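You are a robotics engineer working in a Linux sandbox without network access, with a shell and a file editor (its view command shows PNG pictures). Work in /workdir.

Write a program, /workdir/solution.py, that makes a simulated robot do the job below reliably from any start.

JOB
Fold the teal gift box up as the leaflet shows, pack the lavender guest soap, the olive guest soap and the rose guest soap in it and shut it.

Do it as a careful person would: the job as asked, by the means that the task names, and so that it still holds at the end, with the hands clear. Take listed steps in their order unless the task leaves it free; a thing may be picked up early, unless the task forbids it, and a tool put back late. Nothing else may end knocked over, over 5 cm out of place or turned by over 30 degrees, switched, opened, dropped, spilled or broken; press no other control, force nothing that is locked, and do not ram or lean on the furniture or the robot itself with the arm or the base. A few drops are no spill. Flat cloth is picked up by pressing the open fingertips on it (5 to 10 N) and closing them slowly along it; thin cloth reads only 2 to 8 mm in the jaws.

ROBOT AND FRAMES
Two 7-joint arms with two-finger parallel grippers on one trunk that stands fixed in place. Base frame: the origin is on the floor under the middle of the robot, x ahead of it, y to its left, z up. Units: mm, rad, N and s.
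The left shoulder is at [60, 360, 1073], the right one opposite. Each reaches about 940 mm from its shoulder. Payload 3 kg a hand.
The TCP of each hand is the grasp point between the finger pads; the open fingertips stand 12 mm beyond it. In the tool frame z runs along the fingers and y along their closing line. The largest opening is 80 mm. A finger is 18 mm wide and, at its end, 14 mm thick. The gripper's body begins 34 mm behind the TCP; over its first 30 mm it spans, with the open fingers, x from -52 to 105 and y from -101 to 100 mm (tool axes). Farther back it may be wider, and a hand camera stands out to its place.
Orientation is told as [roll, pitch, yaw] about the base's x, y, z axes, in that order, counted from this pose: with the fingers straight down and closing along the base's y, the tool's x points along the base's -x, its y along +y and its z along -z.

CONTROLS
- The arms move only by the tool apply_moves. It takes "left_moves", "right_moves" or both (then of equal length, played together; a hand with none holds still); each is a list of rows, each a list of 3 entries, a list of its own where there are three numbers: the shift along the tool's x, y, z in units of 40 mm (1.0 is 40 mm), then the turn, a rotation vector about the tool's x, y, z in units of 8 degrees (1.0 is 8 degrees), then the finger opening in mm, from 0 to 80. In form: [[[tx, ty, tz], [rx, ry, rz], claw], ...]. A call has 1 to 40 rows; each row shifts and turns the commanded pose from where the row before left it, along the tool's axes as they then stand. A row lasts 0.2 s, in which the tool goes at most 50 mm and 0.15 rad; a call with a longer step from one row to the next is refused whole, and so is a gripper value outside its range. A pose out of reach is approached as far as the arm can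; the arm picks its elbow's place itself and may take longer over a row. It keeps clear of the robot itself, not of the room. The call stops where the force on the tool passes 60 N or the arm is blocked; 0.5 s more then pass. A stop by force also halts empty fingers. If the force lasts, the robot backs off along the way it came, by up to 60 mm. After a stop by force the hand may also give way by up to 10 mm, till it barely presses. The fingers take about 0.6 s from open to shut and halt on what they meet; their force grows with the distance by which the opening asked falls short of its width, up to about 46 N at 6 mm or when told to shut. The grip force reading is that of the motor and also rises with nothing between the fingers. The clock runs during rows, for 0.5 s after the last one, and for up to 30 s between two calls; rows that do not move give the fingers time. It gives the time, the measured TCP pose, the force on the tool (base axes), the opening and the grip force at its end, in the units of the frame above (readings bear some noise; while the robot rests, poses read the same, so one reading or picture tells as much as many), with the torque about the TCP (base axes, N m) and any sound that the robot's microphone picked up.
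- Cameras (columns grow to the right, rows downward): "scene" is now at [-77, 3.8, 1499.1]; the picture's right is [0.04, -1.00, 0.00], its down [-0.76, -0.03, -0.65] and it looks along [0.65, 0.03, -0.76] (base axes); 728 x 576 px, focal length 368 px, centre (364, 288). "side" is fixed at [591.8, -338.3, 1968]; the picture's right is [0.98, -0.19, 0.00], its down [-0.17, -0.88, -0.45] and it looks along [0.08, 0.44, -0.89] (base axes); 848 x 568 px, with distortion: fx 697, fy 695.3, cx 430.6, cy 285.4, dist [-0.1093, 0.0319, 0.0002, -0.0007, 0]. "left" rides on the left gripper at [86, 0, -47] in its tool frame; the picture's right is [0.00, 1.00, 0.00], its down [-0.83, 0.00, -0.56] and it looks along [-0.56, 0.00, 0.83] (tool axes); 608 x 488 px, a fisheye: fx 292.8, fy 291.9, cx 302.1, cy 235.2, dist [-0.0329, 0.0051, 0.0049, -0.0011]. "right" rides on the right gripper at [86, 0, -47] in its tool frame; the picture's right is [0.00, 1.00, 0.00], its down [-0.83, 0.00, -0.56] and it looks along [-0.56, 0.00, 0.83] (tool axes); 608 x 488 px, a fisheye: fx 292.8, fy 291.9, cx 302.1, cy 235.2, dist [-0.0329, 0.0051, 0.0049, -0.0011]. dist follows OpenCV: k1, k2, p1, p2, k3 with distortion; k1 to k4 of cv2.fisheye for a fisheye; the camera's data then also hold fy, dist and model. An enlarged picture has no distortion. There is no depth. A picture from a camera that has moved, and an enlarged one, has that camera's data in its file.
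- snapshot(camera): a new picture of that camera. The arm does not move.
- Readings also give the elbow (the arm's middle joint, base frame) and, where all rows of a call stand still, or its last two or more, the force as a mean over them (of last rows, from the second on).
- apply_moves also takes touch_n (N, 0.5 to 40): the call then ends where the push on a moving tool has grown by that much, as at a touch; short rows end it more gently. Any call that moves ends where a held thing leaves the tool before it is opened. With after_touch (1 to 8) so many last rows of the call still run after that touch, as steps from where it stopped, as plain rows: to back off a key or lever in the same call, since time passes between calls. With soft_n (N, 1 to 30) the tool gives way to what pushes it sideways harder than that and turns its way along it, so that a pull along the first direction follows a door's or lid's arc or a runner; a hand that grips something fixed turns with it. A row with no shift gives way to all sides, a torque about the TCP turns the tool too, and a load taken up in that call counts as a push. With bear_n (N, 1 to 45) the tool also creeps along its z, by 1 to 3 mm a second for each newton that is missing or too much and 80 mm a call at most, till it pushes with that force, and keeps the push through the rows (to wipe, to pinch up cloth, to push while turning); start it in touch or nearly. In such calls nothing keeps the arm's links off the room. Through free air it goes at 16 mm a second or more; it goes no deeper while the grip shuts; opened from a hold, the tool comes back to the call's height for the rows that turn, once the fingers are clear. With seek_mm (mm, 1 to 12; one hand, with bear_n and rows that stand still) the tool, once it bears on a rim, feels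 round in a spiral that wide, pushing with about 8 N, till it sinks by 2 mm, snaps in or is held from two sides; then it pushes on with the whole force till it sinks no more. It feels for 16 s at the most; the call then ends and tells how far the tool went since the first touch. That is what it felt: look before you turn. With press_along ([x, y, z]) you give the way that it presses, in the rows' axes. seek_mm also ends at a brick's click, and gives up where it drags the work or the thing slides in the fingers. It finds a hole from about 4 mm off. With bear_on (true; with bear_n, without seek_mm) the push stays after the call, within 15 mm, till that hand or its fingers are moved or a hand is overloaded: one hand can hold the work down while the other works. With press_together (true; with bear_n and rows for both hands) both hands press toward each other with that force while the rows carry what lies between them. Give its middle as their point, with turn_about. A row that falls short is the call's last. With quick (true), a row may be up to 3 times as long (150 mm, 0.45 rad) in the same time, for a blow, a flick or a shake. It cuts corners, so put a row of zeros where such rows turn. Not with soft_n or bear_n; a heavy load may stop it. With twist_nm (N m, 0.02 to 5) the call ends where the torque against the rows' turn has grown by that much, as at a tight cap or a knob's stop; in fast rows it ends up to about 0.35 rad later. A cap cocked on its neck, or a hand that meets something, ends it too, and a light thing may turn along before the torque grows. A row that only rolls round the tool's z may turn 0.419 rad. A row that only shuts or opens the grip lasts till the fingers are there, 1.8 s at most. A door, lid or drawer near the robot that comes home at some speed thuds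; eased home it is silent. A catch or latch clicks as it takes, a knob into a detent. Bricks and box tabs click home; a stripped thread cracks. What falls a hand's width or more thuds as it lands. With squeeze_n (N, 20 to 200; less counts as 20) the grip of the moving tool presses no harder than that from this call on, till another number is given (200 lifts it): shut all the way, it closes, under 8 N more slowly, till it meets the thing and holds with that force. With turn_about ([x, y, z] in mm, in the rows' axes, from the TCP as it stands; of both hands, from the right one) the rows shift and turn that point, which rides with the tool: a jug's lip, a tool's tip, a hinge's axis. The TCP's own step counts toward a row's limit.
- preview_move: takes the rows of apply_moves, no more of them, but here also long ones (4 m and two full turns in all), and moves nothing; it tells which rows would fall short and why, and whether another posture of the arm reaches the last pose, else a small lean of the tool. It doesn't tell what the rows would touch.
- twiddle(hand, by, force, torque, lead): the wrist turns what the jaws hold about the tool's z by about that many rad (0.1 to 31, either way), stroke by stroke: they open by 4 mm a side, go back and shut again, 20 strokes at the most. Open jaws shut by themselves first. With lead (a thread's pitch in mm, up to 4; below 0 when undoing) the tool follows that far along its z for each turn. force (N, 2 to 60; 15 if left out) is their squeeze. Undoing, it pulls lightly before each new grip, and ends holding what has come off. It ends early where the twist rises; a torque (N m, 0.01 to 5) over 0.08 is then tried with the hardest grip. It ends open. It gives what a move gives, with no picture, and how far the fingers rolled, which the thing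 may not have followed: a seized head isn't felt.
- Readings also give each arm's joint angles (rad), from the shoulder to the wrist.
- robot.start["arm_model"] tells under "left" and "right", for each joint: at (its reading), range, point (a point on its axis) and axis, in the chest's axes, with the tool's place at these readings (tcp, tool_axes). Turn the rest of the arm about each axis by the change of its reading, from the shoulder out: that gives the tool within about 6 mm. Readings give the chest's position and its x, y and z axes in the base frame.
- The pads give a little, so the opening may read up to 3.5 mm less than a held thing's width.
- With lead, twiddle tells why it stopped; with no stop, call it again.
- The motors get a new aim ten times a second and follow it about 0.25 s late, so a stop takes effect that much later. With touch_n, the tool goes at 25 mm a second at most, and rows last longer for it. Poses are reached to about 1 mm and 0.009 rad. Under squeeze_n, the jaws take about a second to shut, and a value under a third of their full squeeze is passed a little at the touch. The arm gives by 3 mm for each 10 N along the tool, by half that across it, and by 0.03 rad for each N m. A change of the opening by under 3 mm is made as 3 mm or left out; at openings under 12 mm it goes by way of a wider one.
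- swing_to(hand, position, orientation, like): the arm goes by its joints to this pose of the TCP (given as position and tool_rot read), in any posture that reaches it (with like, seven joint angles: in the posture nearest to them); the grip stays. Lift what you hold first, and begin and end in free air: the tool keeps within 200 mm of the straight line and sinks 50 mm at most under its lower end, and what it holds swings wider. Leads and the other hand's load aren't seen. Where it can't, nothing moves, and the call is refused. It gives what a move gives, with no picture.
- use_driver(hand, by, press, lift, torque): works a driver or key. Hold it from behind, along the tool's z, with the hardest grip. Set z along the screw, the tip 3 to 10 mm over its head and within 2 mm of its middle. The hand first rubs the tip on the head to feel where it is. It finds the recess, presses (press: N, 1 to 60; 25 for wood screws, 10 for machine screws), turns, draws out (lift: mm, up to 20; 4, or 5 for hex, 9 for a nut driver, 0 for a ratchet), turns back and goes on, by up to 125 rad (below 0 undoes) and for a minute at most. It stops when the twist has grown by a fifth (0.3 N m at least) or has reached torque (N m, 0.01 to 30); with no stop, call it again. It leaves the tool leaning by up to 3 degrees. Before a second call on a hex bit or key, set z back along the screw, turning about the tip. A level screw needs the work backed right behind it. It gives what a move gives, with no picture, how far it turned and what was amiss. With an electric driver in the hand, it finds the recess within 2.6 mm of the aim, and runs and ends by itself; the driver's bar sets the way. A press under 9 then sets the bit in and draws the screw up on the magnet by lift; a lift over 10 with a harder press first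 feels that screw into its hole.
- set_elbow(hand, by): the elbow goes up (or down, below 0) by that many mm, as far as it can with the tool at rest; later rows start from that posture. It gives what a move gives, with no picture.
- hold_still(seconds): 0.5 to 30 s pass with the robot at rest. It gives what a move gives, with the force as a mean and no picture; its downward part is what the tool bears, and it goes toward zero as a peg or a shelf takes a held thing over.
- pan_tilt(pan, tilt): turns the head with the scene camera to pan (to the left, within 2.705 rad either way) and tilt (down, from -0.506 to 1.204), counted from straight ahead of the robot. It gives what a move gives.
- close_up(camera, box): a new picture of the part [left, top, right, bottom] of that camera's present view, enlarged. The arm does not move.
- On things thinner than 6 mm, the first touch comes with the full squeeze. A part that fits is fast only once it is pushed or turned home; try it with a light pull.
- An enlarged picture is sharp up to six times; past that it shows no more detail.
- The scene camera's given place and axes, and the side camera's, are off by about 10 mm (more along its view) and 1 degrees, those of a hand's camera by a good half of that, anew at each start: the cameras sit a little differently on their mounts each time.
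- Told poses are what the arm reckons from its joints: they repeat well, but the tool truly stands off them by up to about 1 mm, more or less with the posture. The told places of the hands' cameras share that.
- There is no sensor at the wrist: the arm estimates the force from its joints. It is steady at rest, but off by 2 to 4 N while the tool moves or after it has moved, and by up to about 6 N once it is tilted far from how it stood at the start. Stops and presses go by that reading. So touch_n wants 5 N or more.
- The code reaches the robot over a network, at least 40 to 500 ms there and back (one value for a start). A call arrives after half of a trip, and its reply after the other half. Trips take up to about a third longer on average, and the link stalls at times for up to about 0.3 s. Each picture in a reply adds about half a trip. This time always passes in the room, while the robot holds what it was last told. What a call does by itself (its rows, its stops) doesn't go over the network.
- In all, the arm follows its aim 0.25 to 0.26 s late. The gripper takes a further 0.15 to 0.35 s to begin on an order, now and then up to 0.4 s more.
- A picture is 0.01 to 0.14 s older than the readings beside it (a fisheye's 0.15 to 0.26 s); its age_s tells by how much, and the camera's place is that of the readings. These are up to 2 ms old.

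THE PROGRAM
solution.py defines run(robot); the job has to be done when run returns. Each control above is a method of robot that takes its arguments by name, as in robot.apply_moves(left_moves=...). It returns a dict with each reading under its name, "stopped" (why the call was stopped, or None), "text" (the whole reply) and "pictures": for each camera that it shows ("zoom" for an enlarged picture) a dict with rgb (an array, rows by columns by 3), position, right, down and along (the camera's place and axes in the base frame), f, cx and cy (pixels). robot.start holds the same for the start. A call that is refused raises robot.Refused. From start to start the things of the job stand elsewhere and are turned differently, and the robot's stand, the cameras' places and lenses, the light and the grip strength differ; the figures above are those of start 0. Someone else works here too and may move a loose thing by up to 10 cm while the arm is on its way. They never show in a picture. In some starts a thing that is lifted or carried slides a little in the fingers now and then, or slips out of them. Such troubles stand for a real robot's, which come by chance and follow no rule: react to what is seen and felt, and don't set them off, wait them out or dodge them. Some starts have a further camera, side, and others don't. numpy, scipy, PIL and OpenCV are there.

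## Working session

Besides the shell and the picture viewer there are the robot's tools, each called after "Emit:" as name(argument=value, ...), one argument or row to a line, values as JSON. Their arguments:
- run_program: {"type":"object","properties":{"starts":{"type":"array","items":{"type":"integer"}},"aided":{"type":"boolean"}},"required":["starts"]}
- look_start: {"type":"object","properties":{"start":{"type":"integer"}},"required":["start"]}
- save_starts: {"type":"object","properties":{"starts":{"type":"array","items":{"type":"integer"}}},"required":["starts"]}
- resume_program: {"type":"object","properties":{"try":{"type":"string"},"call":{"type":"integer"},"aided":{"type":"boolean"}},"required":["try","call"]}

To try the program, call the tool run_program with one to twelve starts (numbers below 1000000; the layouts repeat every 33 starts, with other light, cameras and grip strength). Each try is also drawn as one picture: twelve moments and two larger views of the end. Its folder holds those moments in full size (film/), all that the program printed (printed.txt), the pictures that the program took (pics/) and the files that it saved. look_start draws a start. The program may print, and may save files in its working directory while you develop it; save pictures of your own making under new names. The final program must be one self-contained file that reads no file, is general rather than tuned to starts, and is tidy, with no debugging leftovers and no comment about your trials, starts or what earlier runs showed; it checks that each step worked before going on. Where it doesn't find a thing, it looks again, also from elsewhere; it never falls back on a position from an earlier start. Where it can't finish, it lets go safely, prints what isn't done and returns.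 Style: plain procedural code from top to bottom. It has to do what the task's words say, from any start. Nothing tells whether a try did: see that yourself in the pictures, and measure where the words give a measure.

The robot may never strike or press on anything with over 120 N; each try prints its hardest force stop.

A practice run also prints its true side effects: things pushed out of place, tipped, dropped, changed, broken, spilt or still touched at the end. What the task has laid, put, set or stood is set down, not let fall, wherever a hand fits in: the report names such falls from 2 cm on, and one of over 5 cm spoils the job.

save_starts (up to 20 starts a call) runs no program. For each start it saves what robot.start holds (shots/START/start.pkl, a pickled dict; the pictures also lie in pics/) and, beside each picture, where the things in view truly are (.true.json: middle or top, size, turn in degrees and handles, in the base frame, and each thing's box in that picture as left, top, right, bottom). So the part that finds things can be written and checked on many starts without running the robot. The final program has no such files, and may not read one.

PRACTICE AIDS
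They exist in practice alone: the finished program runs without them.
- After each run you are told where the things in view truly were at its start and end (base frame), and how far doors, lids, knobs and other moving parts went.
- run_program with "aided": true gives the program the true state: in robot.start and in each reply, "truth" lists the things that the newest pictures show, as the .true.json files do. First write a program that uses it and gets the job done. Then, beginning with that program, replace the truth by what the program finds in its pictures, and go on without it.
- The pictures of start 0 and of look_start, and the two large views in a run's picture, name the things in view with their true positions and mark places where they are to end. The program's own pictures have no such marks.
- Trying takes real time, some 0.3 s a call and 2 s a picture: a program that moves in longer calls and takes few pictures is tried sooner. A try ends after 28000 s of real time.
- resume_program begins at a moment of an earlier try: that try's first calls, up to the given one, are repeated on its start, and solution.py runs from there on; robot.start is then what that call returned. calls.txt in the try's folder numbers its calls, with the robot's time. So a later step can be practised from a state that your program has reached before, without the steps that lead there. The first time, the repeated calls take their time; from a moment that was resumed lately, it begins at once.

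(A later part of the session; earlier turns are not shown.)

View /workdir/runs/072_start344/film.png

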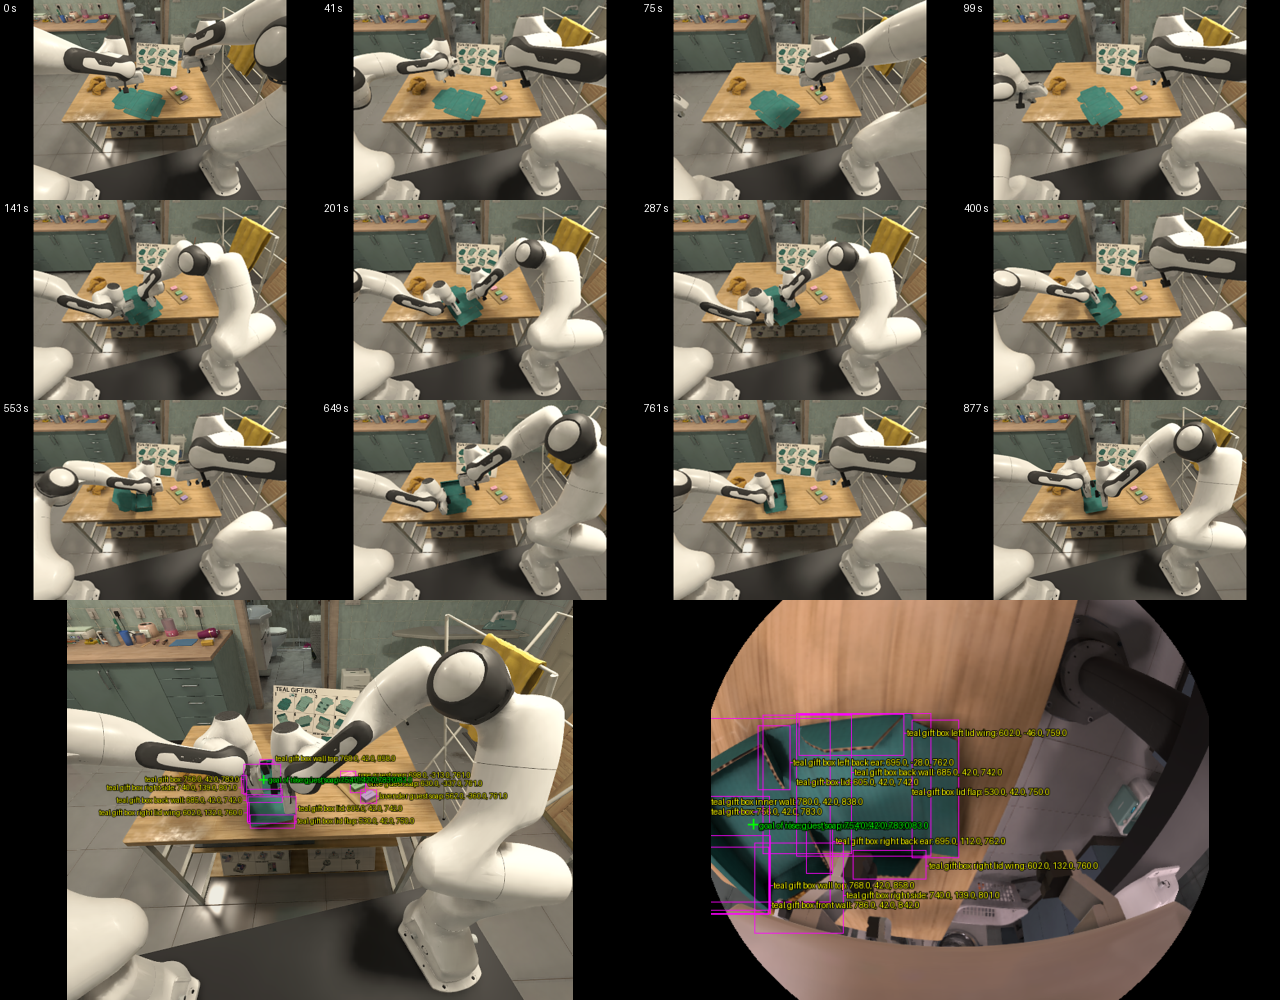

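```bash
cd /workdir && sed -n '/done 13/,$p' runs/072_start344/log.txt | cut -c1-170 | grep -v "travel\|park" | head -70; echo; sed -n '/done 13/,/done 14/p' runs/072_start377/log.txt | cut -c1-170| grep -v "travel\|park"; grep -n "def fold_panel" -B42 -A40 src/p5_walls.py
```

```text
## done 13 fold_wing 311 t692
315 t704 fold_flap/hold_down/press_on/touch_down L [ 13.1 147.6   4.7] F [1 1 2] g36.1 touch
316 t706 fold_flap/hold_down/press_on/bear L [ 13.  147.6   4.1] F [ 6 10 29] g36.4
320 t715 fold_flap/fold_panel/lift_edge/come_down R [-61.  281.7   1. ] F [-1 -4 -2] g0.0 touch
321 t716 fold_flap/fold_panel/lift_edge/come_down R [-60.  282.    1.7] F [-1 -3 -2] g0.0
322 t717 fold_flap/fold_panel/lift_edge/bear R [-60.4 269.4   2. ] F [-2 10  2] g0.0
323 t721 fold_flap/fold_panel/lift_edge R [-60.1 257.3  31.1] F [-4  7 -2] g0.0
324 t722 fold_flap/fold_panel/lift_edge R [-58.9 287.8  31. ] F [ 3 -2 -1] g0.0
325 t724 fold_flap/fold_panel R [-60.3 283.8   1.9] F [ 1 -2 -1] g0.0
326 t729 fold_flap/fold_panel R [-60.  223.2  26.8] F [ 2 -2 -1] g0.0
327 t731 fold_flap/fold_panel/wait
328 t732 fold_flap/fold_panel/rise R [-60.1 224.   99.7] F [ 0 -3 -4] g0.0
336 t748 ook/look/match_box/box_close_up/close_up
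## look 0.94/0.91 tip1 336 [766.7  42.2  90. ] LS=90 RS=90 LFE=90 RFE=90 LBE=90 RBE=90 FW=90 WT=90 IW=90 BW=42 LID=0 LW=93 RW=98 FL=23
## PRINT fold_flap: the flap did not stay folded
337 t748 ook/look/match_box/box_close_up/close_up
## look 0.96/0.96 tip1 337 [766.8  42.4  90.1] LS=90 RS=90 LFE=90 RFE=90 LBE=90 RBE=90 FW=90 WT=90 IW=90 BW=42 LID=0 LW=93 RW=98 FL=23
341 t759 fold_flap/hold_down/press_on/touch_down L [ 13.4 148.    4.4] F [-1  0  2] g36.1 touch
342 t761 fold_flap/hold_down/press_on/bear L [ 13.4 148.    4. ] F [ 7  8 29] g36.4
346 t770 fold_flap/fold_panel R [-59.1 282.8   2.7] F [ 1 -3 -2] g0.0
347 t776 fold_flap/fold_panel R [-59.9 222.5  26.1] F [ 0  0 -1] g0.0
348 t777 fold_flap/fold_panel/wait
349 t779 fold_flap/fold_panel/rise R [-60.6 222.2 100.3] F [-1 -1 -4] g0.0
357 t795 ook/look/match_box/box_close_up/close_up
## look 0.98/0.91 tip1 357 [767.2  41.6  90.1] LS=90 RS=90 LFE=90 RFE=90 LBE=90 RBE=90 FW=90 WT=90 IW=90 BW=42 LID=0 LW=93 RW=98 FL=24
## PRINT fold_flap: the flap did not stay folded
358 t795 ook/look/match_box/box_close_up/close_up
## look 0.95/0.95 tip1 358 [767.1  41.9  90.1] LS=90 RS=90 LFE=90 RFE=90 LBE=90 RBE=90 FW=90 WT=90 IW=90 BW=42 LID=0 LW=93 RW=98 FL=24
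362 t808 fold_flap/hold_down/press_on/touch_down L [ 11.4 147.6   4.7] F [0 1 3] g36.1 touch
363 t810 fold_flap/hold_down/press_on/bear L [ 11.4 147.3   3.9] F [ 4  6 30] g36.4
367 t817 fold_flap/fold_panel R [-60.2 283.1   2.8] F [-2 -1 -1] g0.0
368 t823 fold_flap/fold_panel R [-60.4 223.9  26.6] F [-1  2  0] g0.0
369 t825 fold_flap/fold_panel/wait
370 t826 fold_flap/fold_panel/rise R [-60.8 223.4  99.8] F [ 0 -2 -4] g0.0
378 t842 ook/look/match_box/box_close_up/close_up
## look 0.93/0.86 tip1 378 [766.8  42.   90.1] LS=90 RS=90 LFE=90 RFE=90 LBE=90 RBE=90 FW=90 WT=90 IW=90 BW=42 LID=0 LW=93 RW=98 FL=23
## PRINT fold_flap: the flap did not stay folded
379 t842 ook/look/match_box/box_close_up/close_up
## look 0.96/0.96 tip1 379 [766.7  41.9  90.1] LS=90 RS=90 LFE=90 RFE=90 LBE=90 RBE=90 FW=90 WT=90 IW=90 BW=42 LID=0 LW=93 RW=98 FL=23
383 t854 fold_flap/hold_down/press_on/touch_down L [ 13.  146.3   4.6] F [0 0 2] g36.1 touch
384 t856 fold_flap/hold_down/press_on/bear L [ 13.  146.1   4.1] F [ 4  5 30] g36.4
388 t863 fold_flap/fold_panel R [-60.3 283.8   3.1] F [ 0 -2 -1] g0.0
389 t867 fold_flap/fold_panel R [-59.8 256.6  29.7] F [-3  6  1] g0.0 touch
## PRINT fold_flap: the flap was not pushed far enough
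390 t869 let_go R [-64.9 253.6  73.5] F [ 0 -1 -3] g0.0
391 t871 let_go/grip R [-64.9 254.   73.5] F [ 1  0 -1] g80.1
392 t872 let_go/rise R [-64.6 254.2 120.2] F [ 0 -1 -4] g80.1
393 t874 let_go L [ 19.1 147.3  35.1] F [1 0 1] g36.1
394 t876 let_go/grip L [ 18.9 147.3  35.1] F [1 0 1] g80.1
395 t877 let_go/rise L [ 19.1 147.3 120.7] F [1 0 1] g80.1
## PRINT Not done: folding the flap, standing the box on its floor, firming the tabs, packing the lavender soap, packing the olive soap, packing the rose soap, checking t

## done 13 fold_wing 311 t699
315 t710 fold_flap/hold_down/press_on/touch_down L [ 13.2 147.6   4.8] F [-2  0  1] g36.0 touch
316 t712 fold_flap/hold_down/press_on/bear L [ 12.8 147.7   4.3] F [ 5 10 32] g36.0
320 t721 fold_flap/fold_panel/lift_edge/come_down R [-59.4 282.3   0.9] F [1 0 3] g0.0 touch
321 t722 fold_flap/fold_panel/lift_edge/come_down R [-60.3 280.9   1.6] F [1 0 0] g0.0
322 t724 fold_flap/fold_panel/lift_edge/bear R [-60.1 273.4   2.1] F [-4 12  6] g0.0
323 t727 fold_flap/fold_panel/lift_edge R [-59.6 261.2  30.3] F [-1  5  0] g0.0
324 t728 fold_flap/fold_panel/lift_edge R [-59.3 288.4  30.6] F [0 0 0] g0.0
325 t730 fold_flap/fold_panel R [-60.6 283.4   3. ] F [0 0 0] g0.0
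326 t736 fold_flap/fold_panel R [-59.3 223.4  28.4] F [1 2 5] g0.0
327 t737 fold_flap/fold_panel/wait
328 t739 fold_flap/fold_panel/rise R [-60.  222.6  97.4] F [0 0 0] g0.0
336 t754 ook/look/match_box/box_close_up/close_up
## look 0.98/0.96 tip1 336 [768.7  40.6  90.2] LS=90 RS=90 LFE=90 RFE=90 LBE=90 RBE=90 FW=90 WT=90 IW=90 BW=42 LID=0 LW=99 RW=99 FL=70
## done 14 fold_flap 336 t754
78-    if where(hand, corner)[2] > point[2] + 9:
79-        raise Stuck(f"the {hand} hand came down on something")
80-    bear(hand, force, bear_on=True)
81-
82-
83-def hold_down(hand, x, y, lean, opening, force=25):
84-    """Presses the card to the table, x from the middle on the hand's own side."""
85-    press_on(hand, (side_of(hand) * x, y, CARD), outward(hand, lean), opening, force)
86-
87-
88-def leading_corner(axes, out, opening=0):
89-    """The edge of the fingertips that leads when they move against the direction out."""
90-    across = -np.round(axes.T @ out)[:2] * [FINGER_HALF_WIDTH, FINGER_THICKNESS + opening / 2]
91-    return (*across, TIP[2])
92-
93-
94-def lift_edge(hand, crease, out, width, heading, angle):
95-    """Presses the fingertips against a flat panel's edge and takes it up, so that it stays off the table."""
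96-    axes = attitude(heading, -3 * out[:2])
97-    corner = leading_corner(axes, out)
98-    for gap, least_sag in ((0.8, 0), (0.6, 4), (0.4, 6)):
99-        come_down(hand, crease + (width + 6) * out, axes, gap, corner, least_sag)
100-        bear(hand, 12, -out)
101-        resistance = S.read[hand + "_ft_force"] @ ground_frame()[:3, :3] @ out
102-        caught = resistance > 6 and (where(hand, corner) - crease) @ out > width - 8
103-        if caught:
104-            # The arc widens a little, so that the pressure eases and the card does not buckle.
105-            arc = [(width + a / 40) * (sin(a) * UP + cos(a) * out) - width * out for a in range(3, angle + 1, 3)]
106-            move(hand, *[shifted(hand, shift) for shift in arc], step=4)
107-        move(hand, spot(crease + (width + 16) * out + 30 * UP, axes, 0, corner), step=12)
108-        if caught:
109-            return
110-    raise Stuck("the fingers did not catch the card's edge")
111-
112-
113-def behind_panel(width, angle):
114-    """How far out from the crease and how high the fingertips stand to push a panel over to this angle."""
115-    radius = np.interp(angle, [70, 90, 110], [width, width - 8, width - 12])
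116-    out = radius * cos(angle) + CARD / 2 * sin(angle) - np.interp(angle, [0, 70, 130, 170], [3, 0, 0, 6])
117-    return out, max(2.5, radius * sin(angle) + CARD / 2 * (1 - cos(angle)) - np.interp(angle, [70, 90], [8, 0]))
118-
119-
120:def fold_panel(hand, name, crease, out, width, headings, lean, angle, seconds):
121-    """Lifts a flat panel, pushes it well past where it is to stay, and holds it while the crease sets."""
122-    def at(along, height, part):
123-        axes = attitude(headings[1], (side_of(hand) * lean * min(1, part), 0))
124-        return spot(crease + along * out + height * UP, axes, 0, leading_corner(axes, out))
125-
126-    out, lies_flat = toward(out), S.box[name] < 15
127-    expect({name: KEPT_BEND * angle})
128-    if lies_flat:
129-        lift_edge(hand, crease, out, width, headings[0], 45)
130-    else:
131-        travel(hand, at(width + 16, 30, 0))
132-    go(hand, at(width + 16, 30, 0), at(width + 8, 2.5, 0))
133-    move(hand, *[at(*behind_panel(width, a), a / 90) for a in range(10, angle + 1, 5)], step=5, touch_n=16)
134-    if (where(hand) - crease) @ out > behind_panel(width, angle - 15)[0] + 22:
135-        raise Stuck(f"the {name} was not pushed far enough")
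136-    wait(seconds)
137-    rise(hand, 100)
138-    look()
139-    if S.box[name] < KEPT_BEND * angle - 20:
140-        raise Stuck(f"the {name} did not stay folded")
141-
142-
143-def fold_side(hand):
144-    hold_down(other(hand), 50, 0, 12, 50, 22)
145-    out = 90 - 90 * side_of(hand)
146-    fold_panel(hand, f"{hand} side", (side_of(hand) * 96.5, 0, 0), out, 48, (270, out), 12, 135, 6)
147-
148-
149-def fold_ear(hand, end, angle):
150-    """Straddles the side with open fingers and draws the ear at its front (-1) or back (1) end in."""
151-    side = side_of(hand)
152-
153-    def at(a, opening, shift=(0, 0, 0)):
154-        axes = outward(hand, np.interp(a, [110, 140], [12, 5]), -side * end * np.interp(a, [10, 60], [28, 8]))
155-        radius = np.interp(a, [90, 91, 120, 170], [46, 28.6, 28.6, 60])
156-        off = np.interp(a, [130, 160], [1.5, 4.5])
157-        point = ([100, 58.2, 0] + radius * toward(a + 90) + off * toward(a)) * [side, end, 0]
158-        point -= axes @ [FINGER_HALF_WIDTH * (1 if a > 90 else -1), opening / 2 * np.sign(axes[1, 1] * end), 0]
159-        point[2] = np.interp(a, [30, 60, 120, 150], [14, 17, 17, 11])
160-        return spot(point + shift, axes, opening)
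```

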